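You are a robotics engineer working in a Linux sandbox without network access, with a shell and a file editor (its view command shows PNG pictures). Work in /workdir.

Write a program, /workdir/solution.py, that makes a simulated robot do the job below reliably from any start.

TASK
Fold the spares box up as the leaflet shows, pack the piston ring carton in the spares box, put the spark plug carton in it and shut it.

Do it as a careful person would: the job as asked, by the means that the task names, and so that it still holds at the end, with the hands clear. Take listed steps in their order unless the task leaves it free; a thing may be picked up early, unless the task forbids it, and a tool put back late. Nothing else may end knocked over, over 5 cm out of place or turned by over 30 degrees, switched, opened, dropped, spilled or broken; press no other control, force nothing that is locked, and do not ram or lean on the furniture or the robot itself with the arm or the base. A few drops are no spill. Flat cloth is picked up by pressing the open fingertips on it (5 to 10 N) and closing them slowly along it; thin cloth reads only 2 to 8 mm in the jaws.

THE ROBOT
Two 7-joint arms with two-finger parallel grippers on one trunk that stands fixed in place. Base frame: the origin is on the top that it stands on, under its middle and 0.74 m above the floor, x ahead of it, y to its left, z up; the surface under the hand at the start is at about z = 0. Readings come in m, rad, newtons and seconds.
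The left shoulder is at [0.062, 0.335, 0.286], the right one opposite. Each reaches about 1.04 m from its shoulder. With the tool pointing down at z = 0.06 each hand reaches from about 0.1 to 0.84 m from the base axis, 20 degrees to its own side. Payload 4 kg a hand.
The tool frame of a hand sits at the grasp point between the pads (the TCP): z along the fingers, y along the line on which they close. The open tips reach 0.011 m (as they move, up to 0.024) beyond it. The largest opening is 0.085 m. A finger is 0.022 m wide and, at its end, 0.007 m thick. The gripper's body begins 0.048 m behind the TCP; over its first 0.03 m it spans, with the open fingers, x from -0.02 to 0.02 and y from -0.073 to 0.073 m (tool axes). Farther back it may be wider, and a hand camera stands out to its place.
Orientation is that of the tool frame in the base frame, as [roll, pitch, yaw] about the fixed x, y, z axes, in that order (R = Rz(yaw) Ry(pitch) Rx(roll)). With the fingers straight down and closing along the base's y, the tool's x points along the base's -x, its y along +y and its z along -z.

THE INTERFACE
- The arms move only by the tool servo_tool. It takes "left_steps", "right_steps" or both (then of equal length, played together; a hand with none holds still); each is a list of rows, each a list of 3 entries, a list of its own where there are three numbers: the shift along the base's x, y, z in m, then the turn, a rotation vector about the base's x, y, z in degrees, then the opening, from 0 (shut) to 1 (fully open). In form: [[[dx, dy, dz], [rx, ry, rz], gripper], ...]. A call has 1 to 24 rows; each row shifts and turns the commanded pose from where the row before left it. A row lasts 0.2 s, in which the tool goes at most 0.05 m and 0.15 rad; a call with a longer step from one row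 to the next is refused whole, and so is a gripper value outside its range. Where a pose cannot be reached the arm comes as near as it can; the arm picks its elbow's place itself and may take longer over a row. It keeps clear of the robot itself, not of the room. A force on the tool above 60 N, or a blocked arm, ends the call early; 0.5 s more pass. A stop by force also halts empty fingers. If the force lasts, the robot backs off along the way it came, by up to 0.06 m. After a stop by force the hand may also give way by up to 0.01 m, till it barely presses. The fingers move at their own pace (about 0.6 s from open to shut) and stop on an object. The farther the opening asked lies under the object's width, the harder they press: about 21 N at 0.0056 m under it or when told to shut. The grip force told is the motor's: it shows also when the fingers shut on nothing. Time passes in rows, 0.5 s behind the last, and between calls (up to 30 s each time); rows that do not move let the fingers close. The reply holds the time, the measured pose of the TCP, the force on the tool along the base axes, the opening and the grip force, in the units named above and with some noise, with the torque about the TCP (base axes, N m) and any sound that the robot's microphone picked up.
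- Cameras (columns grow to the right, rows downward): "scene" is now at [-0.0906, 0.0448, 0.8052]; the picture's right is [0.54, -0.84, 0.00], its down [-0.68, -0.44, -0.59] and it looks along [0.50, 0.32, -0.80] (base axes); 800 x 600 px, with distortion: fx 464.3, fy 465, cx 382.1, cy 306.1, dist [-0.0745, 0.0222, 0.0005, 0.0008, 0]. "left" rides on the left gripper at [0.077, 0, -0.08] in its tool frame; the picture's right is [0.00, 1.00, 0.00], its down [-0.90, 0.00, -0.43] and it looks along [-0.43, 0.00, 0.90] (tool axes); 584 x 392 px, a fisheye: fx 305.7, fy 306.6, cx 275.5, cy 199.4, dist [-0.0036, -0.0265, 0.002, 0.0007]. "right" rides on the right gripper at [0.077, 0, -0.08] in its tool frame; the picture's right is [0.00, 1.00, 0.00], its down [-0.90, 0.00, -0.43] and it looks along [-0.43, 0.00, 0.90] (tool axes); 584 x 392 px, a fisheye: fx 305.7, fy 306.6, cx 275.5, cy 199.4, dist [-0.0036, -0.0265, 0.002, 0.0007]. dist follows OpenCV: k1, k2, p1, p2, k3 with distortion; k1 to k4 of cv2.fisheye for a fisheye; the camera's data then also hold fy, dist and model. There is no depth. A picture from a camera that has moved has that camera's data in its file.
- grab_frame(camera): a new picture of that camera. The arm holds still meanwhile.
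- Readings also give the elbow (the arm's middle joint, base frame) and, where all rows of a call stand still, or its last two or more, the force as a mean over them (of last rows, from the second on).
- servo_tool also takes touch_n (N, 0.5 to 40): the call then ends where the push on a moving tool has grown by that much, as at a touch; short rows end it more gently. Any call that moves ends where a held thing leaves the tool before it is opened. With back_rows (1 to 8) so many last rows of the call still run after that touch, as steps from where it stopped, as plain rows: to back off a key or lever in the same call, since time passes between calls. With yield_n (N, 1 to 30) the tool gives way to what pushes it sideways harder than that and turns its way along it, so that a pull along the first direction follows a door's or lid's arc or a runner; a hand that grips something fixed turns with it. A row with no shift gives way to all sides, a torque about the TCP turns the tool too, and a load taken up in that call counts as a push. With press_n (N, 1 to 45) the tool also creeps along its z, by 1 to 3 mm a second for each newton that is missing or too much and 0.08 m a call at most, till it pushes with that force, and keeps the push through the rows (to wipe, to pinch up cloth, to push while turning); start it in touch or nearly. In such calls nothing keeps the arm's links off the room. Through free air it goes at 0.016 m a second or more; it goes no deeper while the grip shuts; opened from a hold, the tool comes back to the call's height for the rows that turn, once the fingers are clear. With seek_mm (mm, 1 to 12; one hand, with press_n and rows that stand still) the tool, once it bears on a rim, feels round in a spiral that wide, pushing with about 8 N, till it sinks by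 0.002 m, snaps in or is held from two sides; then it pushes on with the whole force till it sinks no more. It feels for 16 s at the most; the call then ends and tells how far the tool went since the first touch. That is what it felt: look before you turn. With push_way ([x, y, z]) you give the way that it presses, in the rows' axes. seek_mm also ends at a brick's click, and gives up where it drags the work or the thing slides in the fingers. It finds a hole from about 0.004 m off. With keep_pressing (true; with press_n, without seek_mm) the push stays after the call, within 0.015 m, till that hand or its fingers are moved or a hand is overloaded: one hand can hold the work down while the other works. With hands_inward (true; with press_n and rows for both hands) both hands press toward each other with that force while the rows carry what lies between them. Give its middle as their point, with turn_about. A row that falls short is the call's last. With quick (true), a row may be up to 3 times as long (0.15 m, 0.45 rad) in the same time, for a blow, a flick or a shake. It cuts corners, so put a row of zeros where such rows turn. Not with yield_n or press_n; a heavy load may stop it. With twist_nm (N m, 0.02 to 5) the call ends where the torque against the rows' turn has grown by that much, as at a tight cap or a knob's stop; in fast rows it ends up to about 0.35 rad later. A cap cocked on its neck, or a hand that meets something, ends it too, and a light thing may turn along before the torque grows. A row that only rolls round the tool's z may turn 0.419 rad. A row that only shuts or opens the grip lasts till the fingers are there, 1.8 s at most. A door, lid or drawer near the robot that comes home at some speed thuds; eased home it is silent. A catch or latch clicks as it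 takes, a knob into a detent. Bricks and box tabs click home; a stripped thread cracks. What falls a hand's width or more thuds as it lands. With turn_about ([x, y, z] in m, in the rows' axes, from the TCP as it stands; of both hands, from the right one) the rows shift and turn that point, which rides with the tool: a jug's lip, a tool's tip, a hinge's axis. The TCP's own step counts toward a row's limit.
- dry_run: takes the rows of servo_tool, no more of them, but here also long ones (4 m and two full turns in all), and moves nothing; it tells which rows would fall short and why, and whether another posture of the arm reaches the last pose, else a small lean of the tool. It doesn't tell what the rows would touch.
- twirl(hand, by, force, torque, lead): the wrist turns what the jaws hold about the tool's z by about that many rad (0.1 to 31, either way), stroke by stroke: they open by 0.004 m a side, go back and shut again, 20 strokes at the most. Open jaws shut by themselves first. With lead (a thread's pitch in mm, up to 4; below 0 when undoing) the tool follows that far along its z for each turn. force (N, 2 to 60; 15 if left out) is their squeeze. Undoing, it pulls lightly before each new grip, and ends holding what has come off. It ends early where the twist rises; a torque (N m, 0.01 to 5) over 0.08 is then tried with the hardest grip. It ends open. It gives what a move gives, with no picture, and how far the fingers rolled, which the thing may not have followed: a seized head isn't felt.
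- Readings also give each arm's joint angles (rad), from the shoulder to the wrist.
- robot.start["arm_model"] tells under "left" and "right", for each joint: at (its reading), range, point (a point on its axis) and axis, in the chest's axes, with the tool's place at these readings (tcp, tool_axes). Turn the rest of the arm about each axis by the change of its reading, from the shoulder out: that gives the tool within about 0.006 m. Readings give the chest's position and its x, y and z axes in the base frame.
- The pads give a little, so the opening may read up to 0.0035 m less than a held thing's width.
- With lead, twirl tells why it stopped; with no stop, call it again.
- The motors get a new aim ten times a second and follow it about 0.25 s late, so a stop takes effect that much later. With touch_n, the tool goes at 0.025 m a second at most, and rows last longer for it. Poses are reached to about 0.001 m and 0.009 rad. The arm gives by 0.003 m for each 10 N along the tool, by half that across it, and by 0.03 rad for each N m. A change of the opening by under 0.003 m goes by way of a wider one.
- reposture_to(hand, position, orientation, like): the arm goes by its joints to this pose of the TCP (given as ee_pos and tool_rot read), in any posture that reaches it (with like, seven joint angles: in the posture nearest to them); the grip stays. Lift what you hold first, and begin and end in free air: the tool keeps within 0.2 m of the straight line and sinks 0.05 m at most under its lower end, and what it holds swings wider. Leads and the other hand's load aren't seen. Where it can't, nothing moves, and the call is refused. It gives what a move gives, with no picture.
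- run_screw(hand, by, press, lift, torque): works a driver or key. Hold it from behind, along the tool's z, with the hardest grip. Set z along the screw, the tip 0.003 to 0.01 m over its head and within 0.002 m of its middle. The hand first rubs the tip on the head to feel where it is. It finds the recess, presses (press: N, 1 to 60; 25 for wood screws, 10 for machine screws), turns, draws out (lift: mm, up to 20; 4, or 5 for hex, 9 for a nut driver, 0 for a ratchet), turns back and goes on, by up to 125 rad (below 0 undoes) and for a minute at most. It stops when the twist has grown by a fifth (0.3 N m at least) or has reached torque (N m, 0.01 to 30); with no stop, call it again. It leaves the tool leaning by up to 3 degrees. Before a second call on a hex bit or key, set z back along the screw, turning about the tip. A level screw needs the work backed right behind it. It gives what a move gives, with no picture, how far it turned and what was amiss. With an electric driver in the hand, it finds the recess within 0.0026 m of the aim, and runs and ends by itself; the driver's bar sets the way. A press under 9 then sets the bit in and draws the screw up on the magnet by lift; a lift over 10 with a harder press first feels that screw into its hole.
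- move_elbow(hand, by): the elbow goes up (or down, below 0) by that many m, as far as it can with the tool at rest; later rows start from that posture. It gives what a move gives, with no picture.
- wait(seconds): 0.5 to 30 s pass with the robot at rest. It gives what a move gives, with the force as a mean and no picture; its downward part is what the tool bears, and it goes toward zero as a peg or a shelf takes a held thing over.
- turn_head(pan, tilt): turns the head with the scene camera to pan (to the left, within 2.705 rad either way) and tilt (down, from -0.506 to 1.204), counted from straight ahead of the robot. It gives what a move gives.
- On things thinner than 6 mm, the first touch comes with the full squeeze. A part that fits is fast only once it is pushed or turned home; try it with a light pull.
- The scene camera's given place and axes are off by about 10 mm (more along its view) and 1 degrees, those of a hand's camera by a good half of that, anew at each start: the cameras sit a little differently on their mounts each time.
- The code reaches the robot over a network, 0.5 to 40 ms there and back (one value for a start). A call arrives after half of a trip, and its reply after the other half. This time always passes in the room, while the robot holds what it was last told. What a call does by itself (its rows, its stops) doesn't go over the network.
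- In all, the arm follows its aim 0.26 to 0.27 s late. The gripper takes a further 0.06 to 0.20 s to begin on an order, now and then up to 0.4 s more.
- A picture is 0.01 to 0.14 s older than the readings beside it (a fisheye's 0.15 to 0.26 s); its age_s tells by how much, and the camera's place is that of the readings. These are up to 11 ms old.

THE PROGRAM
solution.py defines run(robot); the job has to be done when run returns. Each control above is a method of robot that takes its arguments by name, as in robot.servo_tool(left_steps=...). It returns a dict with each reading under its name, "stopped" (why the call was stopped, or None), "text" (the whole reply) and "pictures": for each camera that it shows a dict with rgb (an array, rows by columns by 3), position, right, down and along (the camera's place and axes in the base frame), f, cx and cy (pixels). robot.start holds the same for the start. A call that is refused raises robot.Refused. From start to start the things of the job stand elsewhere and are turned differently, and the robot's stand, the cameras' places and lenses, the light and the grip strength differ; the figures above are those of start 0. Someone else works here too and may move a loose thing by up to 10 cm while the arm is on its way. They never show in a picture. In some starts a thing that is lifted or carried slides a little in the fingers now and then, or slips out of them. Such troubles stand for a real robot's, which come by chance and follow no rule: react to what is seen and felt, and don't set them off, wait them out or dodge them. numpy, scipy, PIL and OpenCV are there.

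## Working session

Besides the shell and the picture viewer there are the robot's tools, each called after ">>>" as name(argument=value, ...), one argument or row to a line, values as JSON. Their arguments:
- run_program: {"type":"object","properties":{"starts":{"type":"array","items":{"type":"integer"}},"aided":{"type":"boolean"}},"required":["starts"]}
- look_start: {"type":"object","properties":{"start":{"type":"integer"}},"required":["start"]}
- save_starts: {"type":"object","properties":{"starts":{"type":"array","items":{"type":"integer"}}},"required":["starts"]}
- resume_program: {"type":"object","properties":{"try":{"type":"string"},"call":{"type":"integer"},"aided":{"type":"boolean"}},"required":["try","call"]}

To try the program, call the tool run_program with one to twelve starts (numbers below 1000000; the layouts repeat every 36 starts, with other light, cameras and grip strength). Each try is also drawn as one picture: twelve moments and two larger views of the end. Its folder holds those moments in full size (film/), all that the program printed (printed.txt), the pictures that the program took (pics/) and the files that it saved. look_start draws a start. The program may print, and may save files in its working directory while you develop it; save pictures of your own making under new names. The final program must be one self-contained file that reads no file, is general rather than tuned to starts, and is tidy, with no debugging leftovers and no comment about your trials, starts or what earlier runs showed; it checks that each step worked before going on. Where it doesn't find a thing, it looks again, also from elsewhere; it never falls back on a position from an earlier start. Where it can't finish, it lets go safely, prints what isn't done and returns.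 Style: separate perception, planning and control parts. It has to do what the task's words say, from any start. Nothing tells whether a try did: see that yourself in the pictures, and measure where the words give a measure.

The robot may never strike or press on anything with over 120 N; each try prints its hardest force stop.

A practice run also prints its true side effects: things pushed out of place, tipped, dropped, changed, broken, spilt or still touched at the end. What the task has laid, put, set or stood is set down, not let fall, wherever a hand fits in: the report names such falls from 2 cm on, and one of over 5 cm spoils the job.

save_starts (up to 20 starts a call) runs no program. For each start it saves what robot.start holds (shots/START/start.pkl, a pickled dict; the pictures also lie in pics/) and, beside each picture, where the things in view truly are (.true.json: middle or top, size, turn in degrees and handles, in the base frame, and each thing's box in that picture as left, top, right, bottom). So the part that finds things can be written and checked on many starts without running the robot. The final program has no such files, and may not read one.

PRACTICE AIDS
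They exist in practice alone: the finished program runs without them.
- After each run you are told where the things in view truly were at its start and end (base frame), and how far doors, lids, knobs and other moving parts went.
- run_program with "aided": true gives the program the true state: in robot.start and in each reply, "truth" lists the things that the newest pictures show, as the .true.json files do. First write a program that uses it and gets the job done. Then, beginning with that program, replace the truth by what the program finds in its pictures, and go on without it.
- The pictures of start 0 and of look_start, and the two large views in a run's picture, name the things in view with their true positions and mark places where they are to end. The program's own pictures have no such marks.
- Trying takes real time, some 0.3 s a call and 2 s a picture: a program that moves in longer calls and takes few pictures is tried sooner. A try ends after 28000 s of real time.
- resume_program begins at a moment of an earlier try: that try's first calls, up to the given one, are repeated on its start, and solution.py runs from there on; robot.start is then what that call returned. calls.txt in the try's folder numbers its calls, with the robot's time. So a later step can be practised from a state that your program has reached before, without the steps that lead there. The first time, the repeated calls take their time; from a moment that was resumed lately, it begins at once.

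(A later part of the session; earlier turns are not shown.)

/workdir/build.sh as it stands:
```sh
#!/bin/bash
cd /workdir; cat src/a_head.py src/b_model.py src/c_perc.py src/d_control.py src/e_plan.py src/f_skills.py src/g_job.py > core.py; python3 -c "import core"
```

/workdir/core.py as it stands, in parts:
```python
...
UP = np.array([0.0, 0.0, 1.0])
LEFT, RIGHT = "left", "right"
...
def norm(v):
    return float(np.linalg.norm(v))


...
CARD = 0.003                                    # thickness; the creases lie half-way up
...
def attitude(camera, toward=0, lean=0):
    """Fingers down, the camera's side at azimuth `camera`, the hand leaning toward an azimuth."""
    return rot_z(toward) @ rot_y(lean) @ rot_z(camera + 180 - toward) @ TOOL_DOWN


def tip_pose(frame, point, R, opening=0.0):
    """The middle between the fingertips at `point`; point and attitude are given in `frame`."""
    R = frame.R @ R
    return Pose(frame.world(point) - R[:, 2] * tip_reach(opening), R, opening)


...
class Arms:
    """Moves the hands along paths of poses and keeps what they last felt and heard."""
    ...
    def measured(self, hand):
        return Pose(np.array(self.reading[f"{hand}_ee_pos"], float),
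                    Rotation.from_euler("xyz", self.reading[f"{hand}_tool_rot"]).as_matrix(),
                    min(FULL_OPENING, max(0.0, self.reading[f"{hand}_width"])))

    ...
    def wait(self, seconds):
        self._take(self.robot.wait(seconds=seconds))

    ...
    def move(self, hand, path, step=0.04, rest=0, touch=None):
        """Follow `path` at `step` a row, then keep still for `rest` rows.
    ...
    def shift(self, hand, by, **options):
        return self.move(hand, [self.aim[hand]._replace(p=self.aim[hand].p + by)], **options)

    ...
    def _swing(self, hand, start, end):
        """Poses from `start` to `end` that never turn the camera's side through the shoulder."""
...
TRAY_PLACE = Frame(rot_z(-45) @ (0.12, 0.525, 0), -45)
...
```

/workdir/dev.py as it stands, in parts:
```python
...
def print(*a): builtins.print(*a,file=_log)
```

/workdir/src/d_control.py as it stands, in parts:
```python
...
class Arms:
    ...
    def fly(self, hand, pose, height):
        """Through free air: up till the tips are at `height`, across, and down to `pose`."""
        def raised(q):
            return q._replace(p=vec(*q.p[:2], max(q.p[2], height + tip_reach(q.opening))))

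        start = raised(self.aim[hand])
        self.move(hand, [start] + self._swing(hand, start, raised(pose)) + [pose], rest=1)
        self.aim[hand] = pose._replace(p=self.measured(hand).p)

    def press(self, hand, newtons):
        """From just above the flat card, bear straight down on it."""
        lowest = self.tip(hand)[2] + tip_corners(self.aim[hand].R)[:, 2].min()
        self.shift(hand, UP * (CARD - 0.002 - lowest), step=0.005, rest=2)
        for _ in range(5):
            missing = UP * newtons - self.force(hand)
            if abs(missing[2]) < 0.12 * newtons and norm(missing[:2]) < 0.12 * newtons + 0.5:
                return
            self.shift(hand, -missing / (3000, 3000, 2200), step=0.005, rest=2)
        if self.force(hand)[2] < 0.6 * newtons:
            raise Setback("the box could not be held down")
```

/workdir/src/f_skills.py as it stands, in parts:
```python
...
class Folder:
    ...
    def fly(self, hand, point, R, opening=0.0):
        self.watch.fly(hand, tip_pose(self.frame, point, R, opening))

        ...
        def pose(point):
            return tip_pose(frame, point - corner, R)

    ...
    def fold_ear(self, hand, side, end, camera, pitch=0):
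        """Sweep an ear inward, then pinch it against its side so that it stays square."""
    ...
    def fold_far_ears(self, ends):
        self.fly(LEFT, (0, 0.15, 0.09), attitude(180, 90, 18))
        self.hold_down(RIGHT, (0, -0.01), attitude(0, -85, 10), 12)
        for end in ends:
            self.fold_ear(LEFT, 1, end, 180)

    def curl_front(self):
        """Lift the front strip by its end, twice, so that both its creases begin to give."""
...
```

```bash
cd /workdir; cat $(ls -d runs/* | tail -1)/log.txt | cut -c1-200
```

```text
1 5s right_well_away/fly r(685,-266,317) w18 
2 8s right_well_away/fly r(666,-254,321) 
3 11s fly/fly l(-51,-0.3,217) 
Traceback (most recent call last):
  File "/workdir/harness.py", line 32, in call
    try: s.note(name,kw,r)
         ~~~~~~^^^^^^^^^^^
  File "/workdir/harness.py", line 43, in note
    o=f"{s.n} {r['time_s']:.0f}s {'/'.join(st[-2:])}"
               ~^^^^^^^^^^
KeyError: 'time_s'

5 14s fly/fly l(-48,-0.1,216) 
Traceback (most recent call last):
  File "/workdir/harness.py", line 32, in call
    try: s.note(name,kw,r)
         ~~~~~~^^^^^^^^^^^
  File "/workdir/harness.py", line 43, in note
    o=f"{s.n} {r['time_s']:.0f}s {'/'.join(st[-2:])}"
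               ~^^^^^^^^^^
KeyError: 'time_s'

7 19s fly/fly l(59,0.6,176) 
Traceback (most recent call last):
  File "/workdir/harness.py", line 32, in call
    try: s.note(name,kw,r)
         ~~~~~~^^^^^^^^^^^
  File "/workdir/harness.py", line 43, in note
    o=f"{s.n} {r['time_s']:.0f}s {'/'.join(st[-2:])}"
               ~^^^^^^^^^^
KeyError: 'time_s'

== survey 14s 
9 22s fly/fly l(231,77,215) 
Traceback (most recent call last):
  File "/workdir/harness.py", line 32, in call
    try: s.note(name,kw,r)
         ~~~~~~^^^^^^^^^^^
  File "/workdir/harness.py", line 43, in note
    o=f"{s.n} {r['time_s']:.0f}s {'/'.join(st[-2:])}"
               ~^^^^^^^^^^
KeyError: 'time_s'

11 24s fly/fly l(364,104,214) 
Traceback (most recent call last):
  File "/workdir/harness.py", line 32, in call
    try: s.note(name,kw,r)
         ~~~~~~^^^^^^^^^^^
  File "/workdir/harness.py", line 43, in note
    o=f"{s.n} {r['time_s']:.0f}s {'/'.join(st[-2:])}"
               ~^^^^^^^^^^
KeyError: 'time_s'

13 29s fly/fly l(231,130,88) w85 
Traceback (most recent call last):
  File "/workdir/harness.py", line 32, in call
    try: s.note(name,kw,r)
         ~~~~~~^^^^^^^^^^^
  File "/workdir/harness.py", line 43, in note
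    o=f"{s.n} {r['time_s']:.0f}s {'/'.join(st[-2:])}"
               ~^^^^^^^^^^
KeyError: 'time_s'

15 30s clear_working_room/pick l(230,133,68) w66 
16 32s clear_working_room/pick l(230,133,8.5) w66 
17 34s pick/set_opening l(230,133,5.0) w49 
18 39s put/fly l(353,127,40) w49 
19 41s clear_working_room/put l(354,125,4.8) w49 stopped in row 9 (left hand): the force on the tool changed by as much as was asked; the commanded pose now lies on the row's line, as far along as the
20 43s put/set_opening l(354,125,6.4) w58 
21 44s put/shift l(354,125,73) w58 
Traceback (most recent call last):
  File "/workdir/harness.py", line 32, in call
    try: s.note(name,kw,r)
         ~~~~~~^^^^^^^^^^^
  File "/workdir/harness.py", line 43, in note
    o=f"{s.n} {r['time_s']:.0f}s {'/'.join(st[-2:])}"
               ~^^^^^^^^^^
KeyError: 'time_s'

23 48s fly/fly l(329,33,91) w85 
Traceback (most recent call last):
  File "/workdir/harness.py", line 32, in call
    try: s.note(name,kw,r)
         ~~~~~~^^^^^^^^^^^
  File "/workdir/harness.py", line 43, in note
    o=f"{s.n} {r['time_s']:.0f}s {'/'.join(st[-2:])}"
               ~^^^^^^^^^^
KeyError: 'time_s'

25 50s clear_working_room/pick l(328,34,71) w40 
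26 51s clear_working_room/pick l(327,32,11) w40 
27 53s pick/set_opening l(327,32,10) w24 
28 57s put/fly l(371,48,44) w24 
29 59s clear_working_room/put l(371,49,9.8) w24 stopped in row 9 (left hand): the force on the tool changed by as much as was asked; the commanded pose now lies on the row's line, as far along as the 
30 61s put/set_opening l(371,49,11) w32 
31 62s put/shift l(371,49,76) w32 
Traceback (most recent call last):
  File "/workdir/harness.py", line 32, in call
    try: s.note(name,kw,r)
         ~~~~~~^^^^^^^^^^^
  File "/workdir/harness.py", line 43, in note
    o=f"{s.n} {r['time_s']:.0f}s {'/'.join(st[-2:])}"
               ~^^^^^^^^^^
KeyError: 'time_s'

== park 52s 
33 66s fly/fly l(-2.5,199,122) 
34 70s fly/fly r(433,-8.7,148) 
35 74s fly/fly r(90,-15,157) 
Traceback (most recent call last):
  File "/workdir/harness.py", line 32, in call
    try: s.note(name,kw,r)
         ~~~~~~^^^^^^^^^^^
  File "/workdir/harness.py", line 43, in note
    o=f"{s.n} {r['time_s']:.0f}s {'/'.join(st[-2:])}"
               ~^^^^^^^^^^
KeyError: 'time_s'

37 77s fly/fly r(71,-19,154) 
Traceback (most recent call last):
  File "/workdir/harness.py", line 32, in call
    try: s.note(name,kw,r)
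         ~~~~~~^^^^^^^^^^^
  File "/workdir/harness.py", line 43, in note
    o=f"{s.n} {r['time_s']:.0f}s {'/'.join(st[-2:])}"
               ~^^^^^^^^^^
KeyError: 'time_s'

39 81s fly/fly r(435,-9.3,149) 
== calibrate 66s 
40 82s fly/fly l(1.7,155,59) 
41 86s fly/fly r(1.0,-30,27) 
42 88s press/shift r(0.7,-28,6.5) F(1,-2,5) 
43 89s press/shift r(0.7,-28,6.1) F(4,-7,17) 
44 90s press/shift r(0.7,-28,6.2) F(2,-4,20) 
45 92s press/shift r(0.7,-28,6.2) F(2,-4,22) 
46 93s press/shift r(0.7,-28,6.2) F(3,-2,23) 
47 94s press/shift r(0.7,-28,6.2) F(2,-2,23) 
Traceback (most recent call last):
  File "/workdir/harness.py", line 32, in call
    try: s.note(name,kw,r)
         ~~~~~~^^^^^^^^^^^
  File "/workdir/harness.py", line 43, in note
    o=f"{s.n} {r['time_s']:.0f}s {'/'.join(st[-2:])}"
               ~^^^^^^^^^^
KeyError: 'time_s'

49 95s start_crease/meet_edge l(1.2,155,4.4) 
50 96s start_crease/meet_edge l(-0.0,156,-0.1) F(-1,0,2) 
51 98s meet_edge/shift l(0.8,149,0.2) F(0,6,3) 
52 99s meet_edge/shift l(0.8,148,0.3) F(0,11,1) 
53 102s fold_panel/start_crease l(0.9,137,33) F(-2,10,3) fs=40 
54 103s fold_panel/start_crease l(0.5,158,3.5) fs=15 
55 107s fold_far/fold_panel l(0.8,68,29) F(-2,5,6) fs=139 ffe=-7 fbe=-7 
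56 108s fold_panel/shift l(0.9,66,27) F(-1,3,10) fs=142 ffe=-15 fbe=-15 
57 116s fold_panel/wait l(1.2,66,26) F(-1,4,10) r(0.4,-28,6.4) F(2,-3,22) ffe=-20 fbe=-20 
58 118s fold_far/fold_panel l(-0.0,117,38) fs=85 ffe=-8 fbe=-8 
59 122s fly/fly r(435,-7.8,147) 
60 124s fly/fly l(1.3,2.4,177) 
Traceback (most recent call last):
  File "/workdir/harness.py", line 32, in call
    try: s.note(name,kw,r)
         ~~~~~~^^^^^^^^^^^
  File "/workdir/harness.py", line 43, in note
    o=f"{s.n} {r['time_s']:.0f}s {'/'.join(st[-2:])}"
               ~^^^^^^^^^^
KeyError: 'time_s'

== far side 109s fs=85 ffe=-8 fbe=-8
62 129s fly/fly l(-1.2,86,73) w35 
63 130s draw_by_far_side l(-0.3,86,22) w35 
64 131s draw_by_far_side l(-0.3,86,22) w3 fs=90 
65 136s draw_by_far_side l(-0.9,87,23) w3 
66 138s draw_by_far_side l(-1.4,85,76) w34 fs=85 
67 139s fly/fly r(330,-130,149) 
68 144s fly/fly l(0.5,0.0,177) 
Traceback (most recent call last):
  File "/workdir/harness.py", line 32, in call
    try: s.note(name,kw,r)
         ~~~~~~^^^^^^^^^^^
  File "/workdir/harness.py", line 43, in note
    o=f"{s.n} {r['time_s']:.0f}s {'/'.join(st[-2:])}"
               ~^^^^^^^^^^
KeyError: 'time_s'

== draw 125s fs=85 ffe=-8 fbe=-8
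70 146s fly/fly l(1.6,40,21) 
71 148s press/shift l(-0.2,40,5.2) F(-1,-0,2) 
72 149s press/shift l(-0.3,40,4.5) F(-6,-6,29) 
73 150s press/shift l(-0.3,40,4.5) F(-2,-2,27) 
74 154s fly/fly r(2.2,-153,58) 
Traceback (most recent call last):
  File "/workdir/harness.py", line 32, in call
    try: s.note(name,kw,r)
         ~~~~~~^^^^^^^^^^^
  File "/workdir/harness.py", line 43, in note
    o=f"{s.n} {r['time_s']:.0f}s {'/'.join(st[-2:])}"
               ~^^^^^^^^^^
KeyError: 'time_s'

76 155s start_crease/meet_edge r(-0.5,-156,8.3) 
77 156s start_crease/meet_edge r(-0.8,-156,2.2) 
78 158s meet_edge/shift r(-1.0,-148,0.0) F(0,-2,1) 
79 159s meet_edge/shift r(-1.0,-148,0.1) F(2,-13,7) 
80 162s fold_panel/start_crease r(-2.3,-137,31) F(2,-13,4) ns=38 
81 163s fold_panel/start_crease r(-2.3,-158,6.7) ns=13 
82 167s fold_near/fold_panel r(-1.4,-64,27) F(1,-5,4) ns=138 nfe=-7 nbe=-7 
83 168s fold_panel/shift r(-1.3,-62,25) F(1,-3,7) ns=141 nfe=-12 nbe=-12 
84 176s fold_panel/wait l(-0.3,41,4.4) F(-2,-0,26) r(-1.3,-62,25) F(1,-3,7) nfe=-14 nbe=-14 
85 178s fold_near/fold_panel r(-0.6,-119,42) ns=84 nfe=-0 nbe=-0 
86 182s fly/fly r(328,-133,153) 
87 184s fly/fly l(-2.0,-0.4,176) 
Traceback (most recent call last):
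  File "/workdir/harness.py", line 32, in call
    try: s.note(name,kw,r)
         ~~~~~~^^^^^^^^^^^
  File "/workdir/harness.py", line 43, in note
    o=f"{s.n} {r['time_s']:.0f}s {'/'.join(st[-2:])}"
               ~^^^^^^^^^^
KeyError: 'time_s'

== near side 162s fs=85 ffe=-8 fbe=-8 ns=84
89 186s fly/fly l(-0.6,40,24) 
90 188s press/shift l(-0.3,41,5.0) F(-1,-1,4) 
91 190s press/shift l(-0.2,41,4.6) F(-2,-3,18) 
92 191s press/shift l(-0.3,41,4.6) F(-2,-2,21) 
93 194s fly/fly r(-116,-139,68) 
94 195s fold_near_ears/fold_ear r(-118,-128,11) 
95 198s fold_near_ears/fold_ear r(-106,-59,13) ns=90 nbe=54 
96 199s fold_near_ears/fold_ear r(-105,-79,17) w39 nbe=59 
97 202s fold_near_ears/fold_ear r(-37,-74,16) w30 ns=87 nbe=149 
98 204s fold_near_ears/fold_ear r(-37,-82,17) F(1,-2,1) w12 ns=89 nbe=169 
99 206s fold_near_ears/fold_ear r(-37,-77,73) w28 ns=84 nbe=90 
100 208s fly/fly r(116,-140,68) 
101 210s fold_near_ears/fold_ear r(118,-127,13) 
102 212s fold_near_ears/fold_ear r(105,-56,15) ns=86 nfe=56 
103 214s fold_near_ears/fold_ear r(106,-78,18) w39 ns=85 
104 217s fold_near_ears/fold_ear r(35,-73,19) F(-1,-2,1) w30 ns=89 nfe=149 
105 219s fold_near_ears/fold_ear r(36,-81,18) F(-0,-3,1) w12 ns=92 nfe=170 
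106 221s fold_near_ears/fold_ear r(37,-75,74) w27 ns=84 nfe=90 
107 223s fly/fly r(332,-122,152) 
108 226s fly/fly l(-0.0,-1.1,176) 
Traceback (most recent call last):
  File "/workdir/harness.py", line 32, in call
    try: s.note(name,kw,r)
         ~~~~~~^^^^^^^^^^^
  File "/workdir/harness.py", line 43, in note
    o=f"{s.n} {r['time_s']:.0f}s {'/'.join(st[-2:])}"
               ~^^^^^^^^^^
KeyError: 'time_s'

== near ears 204s fs=85 ffe=-8 fbe=-8 ns=84 nfe=90 nbe=90
110 230s fly/fly l(-0.7,151,90) 
111 234s fly/fly r(0.1,-11,22) 
112 235s press/shift r(1.0,-11,3.3) F(0,-1,3) 
113 237s press/shift r(1.0,-10,2.9) F(1,-4,9) 
114 238s press/shift r(0.9,-10,3.0) F(0,-1,9) 
115 239s press/shift r(1.0,-10,2.9) F(0,-2,11) 
116 240s press/shift r(1.0,-10,2.9) F(0,-0,10) 
117 241s press/shift r(1.0,-10,2.9) F(1,-1,12) 
118 243s fly/fly l(-118,141,69) 
119 244s fold_far_ears/fold_ear l(-119,128,11) 
120 247s fold_far_ears/fold_ear l(-105,57,13) fs=86 fbe=56 
121 248s fold_far_ears/fold_ear l(-107,78,17) w39 
122 251s fold_far_ears/fold_ear l(-37,73,17) F(-1,1,1) w30 fs=89 fbe=148 
123 253s fold_far_ears/fold_ear l(-36,79,16) w14 fs=97 fbe=171 
124 255s fold_far_ears/fold_ear l(-35,76,72) w28 fs=85 fbe=91 
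125 257s fly/fly l(118,137,71) 
126 259s fold_far_ears/fold_ear l(118,130,9.8) 
127 261s fold_far_ears/fold_ear l(105,60,11) ffe=55 
128 263s fold_far_ears/fold_ear l(105,79,15) w39 fs=88 ffe=57 
129 265s fold_far_ears/fold_ear l(36,74,15) w30 ffe=148 
130 267s fold_far_ears/fold_ear l(36,82,15) w12 fs=91 ffe=169 
131 269s fold_far_ears/fold_ear l(38,77,71) w29 fs=85 ffe=90 
132 270s fly/fly r(0.7,-14,91) right hand out of reach, approached as far as the arm can: row 3 (row 3: the arm would meet the other arm; short by 0.009 m and 0.0 rad)
FAILED far ears /core.py", line 819, in right_aside
    self.fly(RIGHT, self.standby(), 0.1)
    ~~~~~~~~^^^^^^^^^^^^^^^^^^^^^^^^^^^^
  File "/workdir/core.py", line 812, in fly
    self.arms.fly(hand, pose, height or max(0.06, self.box.height() + 0.035))
    ~~~~~~~~~~~~~^^^^^^^^^^^^^^^^^^^^^^^^^^^^^^^^^^^^^^^^^^^^^^^^^^^^^^^^^^^^
  File "/workdir/core.py", line 332, in fly
    self.move(hand, [start] + self._swing(hand, start, raised(pose)) + [pose], rest=1)
    ~~~~~~~~~^^^^^^^^^^^^^^^^^^^^^^^^^^^^^^^^^^^^^^^^^^^^^^^^^^^^^^^^^^^^^^^^^^^^^^^^^
  File "/workdir/core.py", line 301, in move
    raise Setback(f"the {hand} hand was stopped or fell short")
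core.Setback: the right hand was stopped or fell short

== far ears 251s fs=85 ffe=90 fbe=91 ns=84 nfe=90 nbe=90
```

```bash
cd /workdir; sed -i "s/{r\['time_s'\]:.0f}s/{r.get('time_s',0):.0f}s/" harness.py; cat > solution.py <<'E'
import sys; sys.path.insert(0,'/workdir')
from core import *
def run(robot):
    np.set_printoptions(precision=1,suppress=True)
    a=Arms(robot); F=TRAY_PLACE; log=open('log.txt','w')
    def go(h,p,R,fly=False,**kw):
        q=tip_pose(F,p,R)
        a.move(h,(a._swing(h,a.aim[h],q) if fly else [])+[q],**kw); o=[]
        for t in(0,0.5,1,2):
            if t: a.wait(t)
            o.append(str((a.measured(h).p-q.p)@F.R*1000))
        print(h[0],p,kw,*o,file=log)
    a.shift(RIGHT,UP*0.06); go(RIGHT,(0.33,-0.13,0.32),attitude(45,-90,15),True)
    go(LEFT,(0,0.15,0.2),attitude(90),True); go(LEFT,(0,0.15,0.06),attitude(90),rest=1); go(LEFT,(0,0.15,0.02),attitude(90),step=0.01); go(LEFT,(0,0.13,0.02),attitude(90),step=0.01);go(LEFT,(0,0.15,0.02),attitude(90),step=0.01); go(LEFT,(0,0.15,0.04),attitude(90),step=0.01)
    go(LEFT,(-0.03,0.15,0.04),attitude(90),step=0.01); go(LEFT,(0,0.15,0.04),attitude(90),step=0.01)
    go(RIGHT,(0,-0.15,0.12),attitude(90),True); go(RIGHT,(0,-0.15,0.06),attitude(90),rest=1); go(RIGHT,(0,-0.15,0.02),attitude(90),step=0.01); go(RIGHT,(0,-0.13,0.02),attitude(90),step=0.01);go(RIGHT,(0,-0.15,0.02),attitude(90),step=0.01); go(RIGHT,(0,-0.15,0.04),attitude(90),step=0.01)
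    go(RIGHT,(-0.03,-0.15,0.04),attitude(90),step=0.01); go(RIGHT,(0,-0.15,0.04),attitude(90),step=0.01)
    go(RIGHT,(0.2,-0.018,0.08),attitude(0),True); go(RIGHT,(0.2,-0.018,0.04),attitude(0)); go(RIGHT,(0.17,-0.018,0.04),attitude(0),step=0.01)
    r=robot.grab_frame(camera='left'); print(r.keys(),r['text'],file=log); log.close()
E
```

```text
(no output)
```

>>> run_program(
  starts=[6,13],
)

```text
start 6: the program ran to its end; ended at 137 s after 83 calls; force stops 0; side effects: none; picture: runs/043_start6/film.png
truly, at the start (base frame, m): spares box middle [0.374, 0.335, 0.002], turned 32.0 degrees; piston ring carton middle [0.608, 0.21, 0.009], turned -104.0 degrees; spares box inside top [0.373, 0.337, 0.003], turned 32.0 degrees; spark plug carton middle [0.576, 0.074, 0.011], turned -136.0 degrees; bottle cap middle [0.587, -0.615, 0.194], turned 135.0 degrees; solvent bottle middle [0.587, -0.615, 0.099], turned 135.0 degrees; spares box right back ear middle [0.418, 0.477, 0.002], turned to 0.0 degrees (shut 90.0, open 0.0); spares box right lid wing middle [0.358, 0.552, 0.002], turned to 0.0 degrees (shut 90.0, open 0.0); spares box right side middle [0.469, 0.395, 0.002], turned to -0.0 degrees (shut 90.0, open 0.0); wash pan middle [0.75, -0.453, 0.051], turned 135.0 degrees; spares box lid middle [0.274, 0.496, 0.002], turned to -0.0 degrees (shut 90.0, open 0.0); spares box back wall middle [0.322, 0.418, 0.002], turned to -0.0 degrees (shut 90.0, open 0.0); spares box lid flap middle [0.227, 0.57, 0.002], turned to 0.0 degrees (shut 90.0, open 0.0); spares box right front ear middle [0.521, 0.312, 0.002], turned to -0.0 degrees (shut 90.0, open 0.0); spares box left lid wing middle [0.186, 0.445, 0.002], turned to 0.0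 degrees (shut 90.0, open 0.0); spares box front wall middle [0.426, 0.253, 0.002], turned to -0.0 degrees (shut 90.0, open 0.0)
truly, at the end (base frame, m): spares box middle [0.374, 0.335, 0.002], turned 32.0 degrees; piston ring carton middle [0.608, 0.21, 0.009], turned -104.0 degrees; spares box inside top [0.373, 0.337, 0.003], turned 32.0 degrees; spark plug carton middle [0.576, 0.074, 0.011], turned -136.0 degrees; spares box right front ear middle [0.521, 0.312, 0.002], turned to -0.0 degrees (shut 90.0, open 0.0); spares box right side middle [0.469, 0.395, 0.002], turned to -0.0 degrees (shut 90.0, open 0.0); spares box inner wall middle [0.456, 0.204, 0.002], turned to -0.0 degrees (shut 90.0, open 0.0); spares box wall top middle [0.441, 0.228, 0.002], turned to -0.0 degrees (shut 90.0, open 0.0); spares box right back ear middle [0.418, 0.477, 0.002], turned to 0.0 degrees (shut 90.0, open 0.0); spares box front wall middle [0.426, 0.253, 0.002], turned to -0.0 degrees (shut 90.0, open 0.0); pebble middle [0.52, -0.042, 0.002], turned -175.0 degrees; fallen leaf middle [0.768, 0.073, 0.002], turned 100.0 degrees; sweet wrapper middle [0.514, -0.065, 0.0], its own corners [[0.527, -0.048, 0.0], [0.492, -0.067, 0.0], [0.5, -0.082, 0.0], [0.535, -0.064, 0.0]], 100% lying open; spares box left front ear middle [0.331, 0.193, 0.002], turned to -0.0 degrees (shut 90.0, open 0.0); spares box back wall middle [0.322, 0.418, 0.002], turned to -0.0 degrees (shut 90.0, open 0.0); spares box right lid wing middle [0.358, 0.552, 0.002], turned to 0.0 degrees (shut 90.0, open 0.0)
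truly, parts that move: spares box right back ear turns from 90 (shut) to 0 (open) degrees: 0 at the start, 0 to 0 on the way, 0 at the end; spares box right lid wing turns from 90 (shut) to 0 (open) degrees: 0 at the start, 0 to 0 on the way, 0 at the end; spares box right side turns from 90 (shut) to 0 (open) degrees: -0 at the start, -0 to -0 on the way, -0 at the end; spares box lid turns from 90 (shut) to 0 (open) degrees: -0 at the start, -0 to -0 on the way, -0 at the end; spares box back wall turns from 90 (shut) to 0 (open) degrees: -0 at the start, -0 to -0 on the way, -0 at the end; spares box lid flap turns from 90 (shut) to 0 (open) degrees: 0 at the start, 0 to 0 on the way, 0 at the end; spares box right front ear turns from 90 (shut) to 0 (open) degrees: -0 at the start, -0 to -0 on the way, -0 at the end; spares box left lid wing turns from 90 (shut) to 0 (open) degrees: 0 at the start, 0 to 0 on the way, 0 at the end

start 13: the program ran to its end; ended at 140 s after 83 calls; force stops 0; side effects: none; picture: runs/043_start13/film.png
truly, at the start (base frame, m): spares box middle [0.346, 0.274, 0.002], turned 49.0 degrees; piston ring carton middle [0.608, 0.089, 0.009], turned -91.0 degrees; spares box inside top [0.344, 0.275, 0.003], turned 49.0 degrees; spark plug carton middle [0.697, 0.143, 0.011], turned 152.0 degrees; bottle cap middle [0.587, -0.615, 0.194], turned 135.0 degrees; solvent bottle middle [0.587, -0.615, 0.099], turned 135.0 degrees; spares box right side middle [0.42, 0.358, 0.002], turned to -0.0 degrees (shut 90.0, open 0.0); spares box right back ear middle [0.347, 0.422, 0.002], turned to 0.0 degrees (shut 90.0, open 0.0); wash pan middle [0.75, -0.453, 0.051], turned 135.0 degrees; spares box right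 front ear middle [0.493, 0.293, 0.002], turned to -0.0 degrees (shut 90.0, open 0.0); spares box right lid wing middle [0.269, 0.477, 0.002], turned to 0.0 degrees (shut 90.0, open 0.0); spares box back wall middle [0.273, 0.338, 0.002], turned to -0.0 degrees (shut 90.0, open 0.0); spares box front wall middle [0.419, 0.21, 0.002], turned to -0.0 degrees (shut 90.0, open 0.0); spares box wall top middle [0.44, 0.19, 0.002], turned to -0.0 degrees (shut 90.0, open 0.0); spares box lid middle [0.204, 0.399, 0.002], turned to 0.0 degrees (shut 90.0, open 0.0); spares box inner wall middle [0.461, 0.172, 0.002], turned to -0.0 degrees (shut 90.0, open 0.0)
truly, at the end (base frame, m): spares box middle [0.346, 0.274, 0.002], turned 49.0 degrees; piston ring carton middle [0.608, 0.089, 0.009], turned -91.0 degrees; spares box inside top [0.344, 0.275, 0.003], turned 49.0 degrees; spark plug carton middle [0.697, 0.143, 0.011], turned 152.0 degrees; spares box inner wall middle [0.461, 0.172, 0.002], turned to -0.0 degrees (shut 90.0, open 0.0); spares box right front ear middle [0.493, 0.293, 0.002], turned to -0.0 degrees (shut 90.0, open 0.0); spares box wall top middle [0.44, 0.19, 0.002], turned to -0.0 degrees (shut 90.0, open 0.0); spares box right side middle [0.42, 0.358, 0.002], turned to -0.0 degrees (shut 90.0, open 0.0); spares box front wall middle [0.419, 0.21, 0.002], turned to -0.0 degrees (shut 90.0, open 0.0); pebble middle [0.52, -0.042, 0.002], turned -175.0 degrees; spares box right back ear middle [0.347, 0.422, 0.002], turned to 0.0 degrees (shut 90.0, open 0.0); fallen leaf middle [0.768, 0.073, 0.002], turned 100.0 degrees; spares box left front ear middle [0.344, 0.126, 0.002], turned to -0.0 degrees (shut 90.0, open 0.0); sweet wrapper middle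 [0.514, -0.065, 0.0], its own corners [[0.527, -0.048, 0.0], [0.492, -0.067, 0.0], [0.5, -0.082, 0.0], [0.535, -0.064, 0.0]], 100% lying open; fallen leaf middle [0.785, -0.036, 0.002], turned 18.0 degrees; spares box back wall middle [0.273, 0.338, 0.002], turned to -0.0 degrees (shut 90.0, open 0.0)
truly, parts that move: spares box right side turns from 90 (shut) to 0 (open) degrees: -0 at the start, -0 to -0 on the way, -0 at the end; spares box right back ear turns from 90 (shut) to 0 (open) degrees: 0 at the start, 0 to 0 on the way, 0 at the end; spares box right front ear turns from 90 (shut) to 0 (open) degrees: -0 at the start, -0 to -0 on the way, -0 at the end; spares box right lid wing turns from 90 (shut) to 0 (open) degrees: 0 at the start, 0 to 0 on the way, 0 at the end; spares box back wall turns from 90 (shut) to 0 (open) degrees: -0 at the start, -0 to -0 on the way, -0 at the end; spares box front wall turns from 90 (shut) to 0 (open) degrees: -0 at the start, -0 to -0 on the way, -0 at the end; spares box wall top turns from 90 (shut) to 0 (open) degrees: -0 at the start, -0 to -0 on the way, -0 at the end; spares box lid turns from 90 (shut) to 0 (open) degrees: 0 at the start, 0 to 0 on the way, 0 at the end
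```

```bash
cd /workdir; for d in $(ls -d runs/* | tail -2); do cat $d/log.txt | cut -c1-200; done; ls -la --time-style=full-iso $(ls -d runs/* | tail -2) | grep -E "log|film.png"
```

```text
r (0.33, -0.13, 0.32) {} [ 1.2 -1.   0.3] [ 1.3 -1.2  0.7] [ 1.3 -1.2  0.6] [ 1.3 -1.1  0.6]
l (0, 0.15, 0.2) {} [0.4 0.2 0.1] [0.3 0.1 0.5] [0.3 0.1 0.4] [0.3 0.1 0.4]
l (0, 0.15, 0.06) {'rest': 1} [ 0.8 -1.1  1.5] [ 0.8 -1.1  1.8] [ 0.8 -1.1  1.7] [ 0.8 -1.1  1.7]
l (0, 0.15, 0.02) {'step': 0.01} [ 0.6 -0.3  0.9] [ 0.7 -0.2  0.8] [ 0.7 -0.2  0.9] [ 0.7 -0.2  0.9]
l (0, 0.13, 0.02) {'step': 0.01} [ 0.1 -0.   1.7] [0.1 0.3 1.4] [0.1 0.3 1.4] [0.1 0.3 1.4]
l (0, 0.15, 0.02) {'step': 0.01} [0.8 0.2 1.2] [0.8 0.2 1.2] [0.8 0.2 1.2] [0.8 0.2 1.2]
l (0, 0.15, 0.04) {'step': 0.01} [0.8 0.4 0.9] [0.8 0.4 0.6] [0.8 0.4 0.7] [0.8 0.4 0.7]
l (-0.03, 0.15, 0.04) {'step': 0.01} [ 1.1 -0.4  1.8] [ 1.2 -0.4  1.6] [ 1.3 -0.3  1.7] [ 1.3 -0.3  1.7]
l (0, 0.15, 0.04) {'step': 0.01} [ 0.8 -0.1  0.5] [0.7 0.1 0.7] [0.8 0.  0.6] [0.7 0.1 0.6]
r (0, -0.15, 0.12) {} [ 1.7 -2.   0.4] [ 2.1 -2.   0.7] [ 2.1 -2.   0.6] [ 2.2 -1.9  0.6]
r (0, -0.15, 0.06) {'rest': 1} [ 1.3 -1.1 -0.2] [ 1.3 -1.1  0.1] [ 1.3 -1.2  0. ] [ 1.3 -1.2  0. ]
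r (0, -0.15, 0.02) {'step': 0.01} [ 0.8 -1.3  0.5] [ 0.9 -1.4  1. ] [ 1.  -1.4  0.9] [ 1.  -1.4  0.9]
r (0, -0.13, 0.02) {'step': 0.01} [ 1.2 -0.9  0.6] [ 1.3 -0.8  0.7] [ 1.3 -0.9  0.6] [ 1.3 -0.9  0.6]
r (0, -0.15, 0.02) {'step': 0.01} [ 1.2 -0.8  1.6] [ 1.4 -0.9  1.1] [ 1.4 -0.9  1.2] [ 1.4 -0.9  1.1]
r (0, -0.15, 0.04) {'step': 0.01} [ 0.7 -1.9  0.6] [ 0.9 -2.1 -0.3] [ 0.9 -2.1 -0.2] [ 0.9 -2.1 -0.2]
r (-0.03, -0.15, 0.04) {'step': 0.01} [ 0.4 -1.2  0.7] [ 0.7 -1.4  0.8] [ 0.7 -1.4  0.7] [ 0.7 -1.4  0.7]
r (0, -0.15, 0.04) {'step': 0.01} [ 0.3 -2.   0.8] [ 0.3 -2.   0.6] [ 0.3 -2.   0.7] [ 0.3 -2.   0.7]
r (0.2, -0.018, 0.08) {} [ 1.2 -2.1 -0.2] [ 1.  -1.7  0.3] [ 1.  -1.8  0.2] [ 1.  -1.8  0.2]
r (0.2, -0.018, 0.04) {} [ 2.4 -0.6  1.7] [ 2.4 -0.5  1.8] [ 2.3 -0.6  1.8] [ 2.4 -0.5  1.8]
r (0.17, -0.018, 0.04) {'step': 0.01} [ 1.8 -1.4  0.9] [ 1.9 -1.4  0.8] [ 1.9 -1.4  0.9] [ 1.9 -1.4  0.8]
dict_keys(['stopped', 'text', 'taken', 'pictures']) taken
r (0.33, -0.13, 0.32) {} [-0.6  0.7 -0.7] [-0.6  0.5 -1. ] [-0.6  0.5 -1. ] [-0.6  0.5 -1. ]
l (0, 0.15, 0.2) {} [-0.9  0.5  1.2] [-1.   0.5  1.4] [-1.   0.5  1.3] [-1.   0.5  1.4]
l (0, 0.15, 0.06) {'rest': 1} [1.4 1.9 0.2] [1.4 2.1 0.3] [1.4 2.1 0.3] [1.4 2.1 0.3]
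l (0, 0.15, 0.02) {'step': 0.01} [-0.1  1.2  0.5] [-0.3  1.5  1.1] [-0.4  1.4  1. ] [-0.4  1.4  1. ]
l (0, 0.13, 0.02) {'step': 0.01} [-1.5  0.6  1.4] [-1.4  0.7  1.3] [-1.4  0.7  1.4] [-1.4  0.7  1.3]
l (0, 0.15, 0.02) {'step': 0.01} [-0.7 -0.5  1.5] [-0.7 -0.6  1.5] [-0.7 -0.6  1.5] [-0.6 -0.7  1.5]
l (0, 0.15, 0.04) {'step': 0.01} [-0.9 -0.4  1.5] [-0.9 -0.3  1.5] [-0.9 -0.3  1.5] [-0.9 -0.3  1.5]
l (-0.03, 0.15, 0.04) {'step': 0.01} [-0.9  0.7  1.1] [-0.9  0.7  1. ] [-0.9  0.7  1. ] [-0.9  0.7  1. ]
l (0, 0.15, 0.04) {'step': 0.01} [-1.3  0.8  1. ] [-1.3  0.6  0.9] [-1.3  0.6  0.9] [-1.3  0.6  0.9]
r (0, -0.15, 0.12) {} [ 0.1 -0.1 -1.1] [ 0.3  0.  -0.7] [ 0.3  0.  -0.8] [ 0.3  0.  -0.7]
r (0, -0.15, 0.06) {'rest': 1} [-0.7 -0.4  0.5] [-0.8 -0.5  0.3] [-0.7 -0.4  0.3] [-0.9 -0.4  0.3]
r (0, -0.15, 0.02) {'step': 0.01} [-0.6 -0.  -0.5] [-0.6 -0.1 -0.4] [-0.6 -0.1 -0.4] [-0.6 -0.1 -0.4]
r (0, -0.13, 0.02) {'step': 0.01} [-0.9  0.6 -2.5] [-1.1  0.9 -1.8] [-1.1  0.9 -2. ] [-1.2  0.8 -1.9]
r (0, -0.15, 0.02) {'step': 0.01} [-0.7 -0.7 -1.5] [-0.6 -0.4 -1.4] [-0.7 -0.3 -1.3] [-0.7 -0.3 -1.4]
r (0, -0.15, 0.04) {'step': 0.01} [-0.3 -0.4 -1.1] [-0.2 -0.5 -1.5] [-0.2 -0.4 -1.4] [-0.2 -0.4 -1.4]
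r (-0.03, -0.15, 0.04) {'step': 0.01} [-0.4 -1.  -1.3] [-0.4 -0.9 -1.2] [-0.4 -0.9 -1.2] [-0.4 -0.9 -1.2]
r (0, -0.15, 0.04) {'step': 0.01} [-0.5 -0.5 -0.3] [-0.5 -0.7 -0.4] [-0.5 -0.7 -0.4] [-0.5 -0.7 -0.4]
r (0.2, -0.018, 0.08) {} [ 0.5 -0.4 -1. ] [ 0.  -0.4 -0.7] [ 0.  -0.4 -0.8] [ 0.  -0.4 -0.8]
r (0.2, -0.018, 0.04) {} [-0.8 -0.3  0.5] [-0.3 -0.6 -0.4] [-0.3 -0.6 -0.5] [-0.3 -0.6 -0.5]
r (0.17, -0.018, 0.04) {'step': 0.01} [-0.2 -0.9 -1.2] [-0.2 -1.  -1.5] [-0.2 -1.  -1.5] [-0.2 -0.9 -1.4]
dict_keys(['stopped', 'text', 'taken', 'pictures']) taken
-rw-r--r--  1 agent agent 1534853 1970-01-01 00:00:00.000000000 +0000 film.png
-rw-r--r--  1 agent agent    1990 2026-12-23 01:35:06.295200530 +0000 log.txt
-rw-r--r--  1 agent agent 1514064 1970-01-01 00:00:00.000000000 +0000 film.png
-rw-r--r--  1 agent agent    2032 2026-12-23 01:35:05.783200508 +0000 log.txt
```

```bash
cd /workdir; python3 - <<'E'
import re
def sub(f,a,b):
    s=open(f).read(); assert s.count(a)==1,(f,a,s.count(a)); open(f,'w').write(s.replace(a,b))
sub('src/d_control.py',"        self.aim[hand] = pose._replace(p=self.measured(hand).p)\n","        # Each stop in free air tells something of the arm's steady offset from its aim.\n        self.aim[hand] = pose._replace(p=pose.p + 0.4 * (self.measured(hand).p - pose.p))\n")
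sub('src/d_control.py',"UP * (CARD - 0.002 - lowest), step=0.005","UP * (CARD - newtons / 4500 - lowest), step=0.005")
sub('src/d_control.py',"abs(missing[2]) < 0.12 * newtons and norm(missing[:2]) < 0.12 * newtons + 0.5","abs(missing[2]) < 3.5 and norm(missing[:2]) < 3.5")
sub('src/f_skills.py',"            self.fold_ear(LEFT, 1, end, 180)\n","            self.fold_ear(LEFT, 1, end, 180)\n        self.fly(LEFT, (0, 0.17, 0.09), attitude(150))\n")
E
cat > ed.py <<'E'
def sub(f,a,b):
    f='/workdir/'+f; s=open(f).read(); assert s.count(a)==1,(f,a,s.count(a)); open(f,'w').write(s.replace(a,b))
E
./build.sh; cat > solution.py <<'E'
import sys; sys.path.insert(0,'/workdir')
import harness
def run(robot): harness.go(robot)
E
cat > sm.sh <<'E'
#!/bin/bash
# summary of the last run call (or run number $1)
cd /workdir; n=${1:-$(ls runs | tail -1 | cut -c1-3)}
for d in runs/${n}_*; do echo "## $d"; grep -E "^==" $d/log.txt | tail -1; grep -E "stopped in|short by" $d/log.txt | grep -v "changed by as much" | cut -c1-220; grep -A14 FAILED $d/log.txt | grep -E "FAILED|Setback|Error|Unfin" | cut -c1-150; cat $d/printed.txt 2>/dev/null | head -8 | cut -c1-200; done
E
chmod +x sm.sh
```

```text
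(no output)
```

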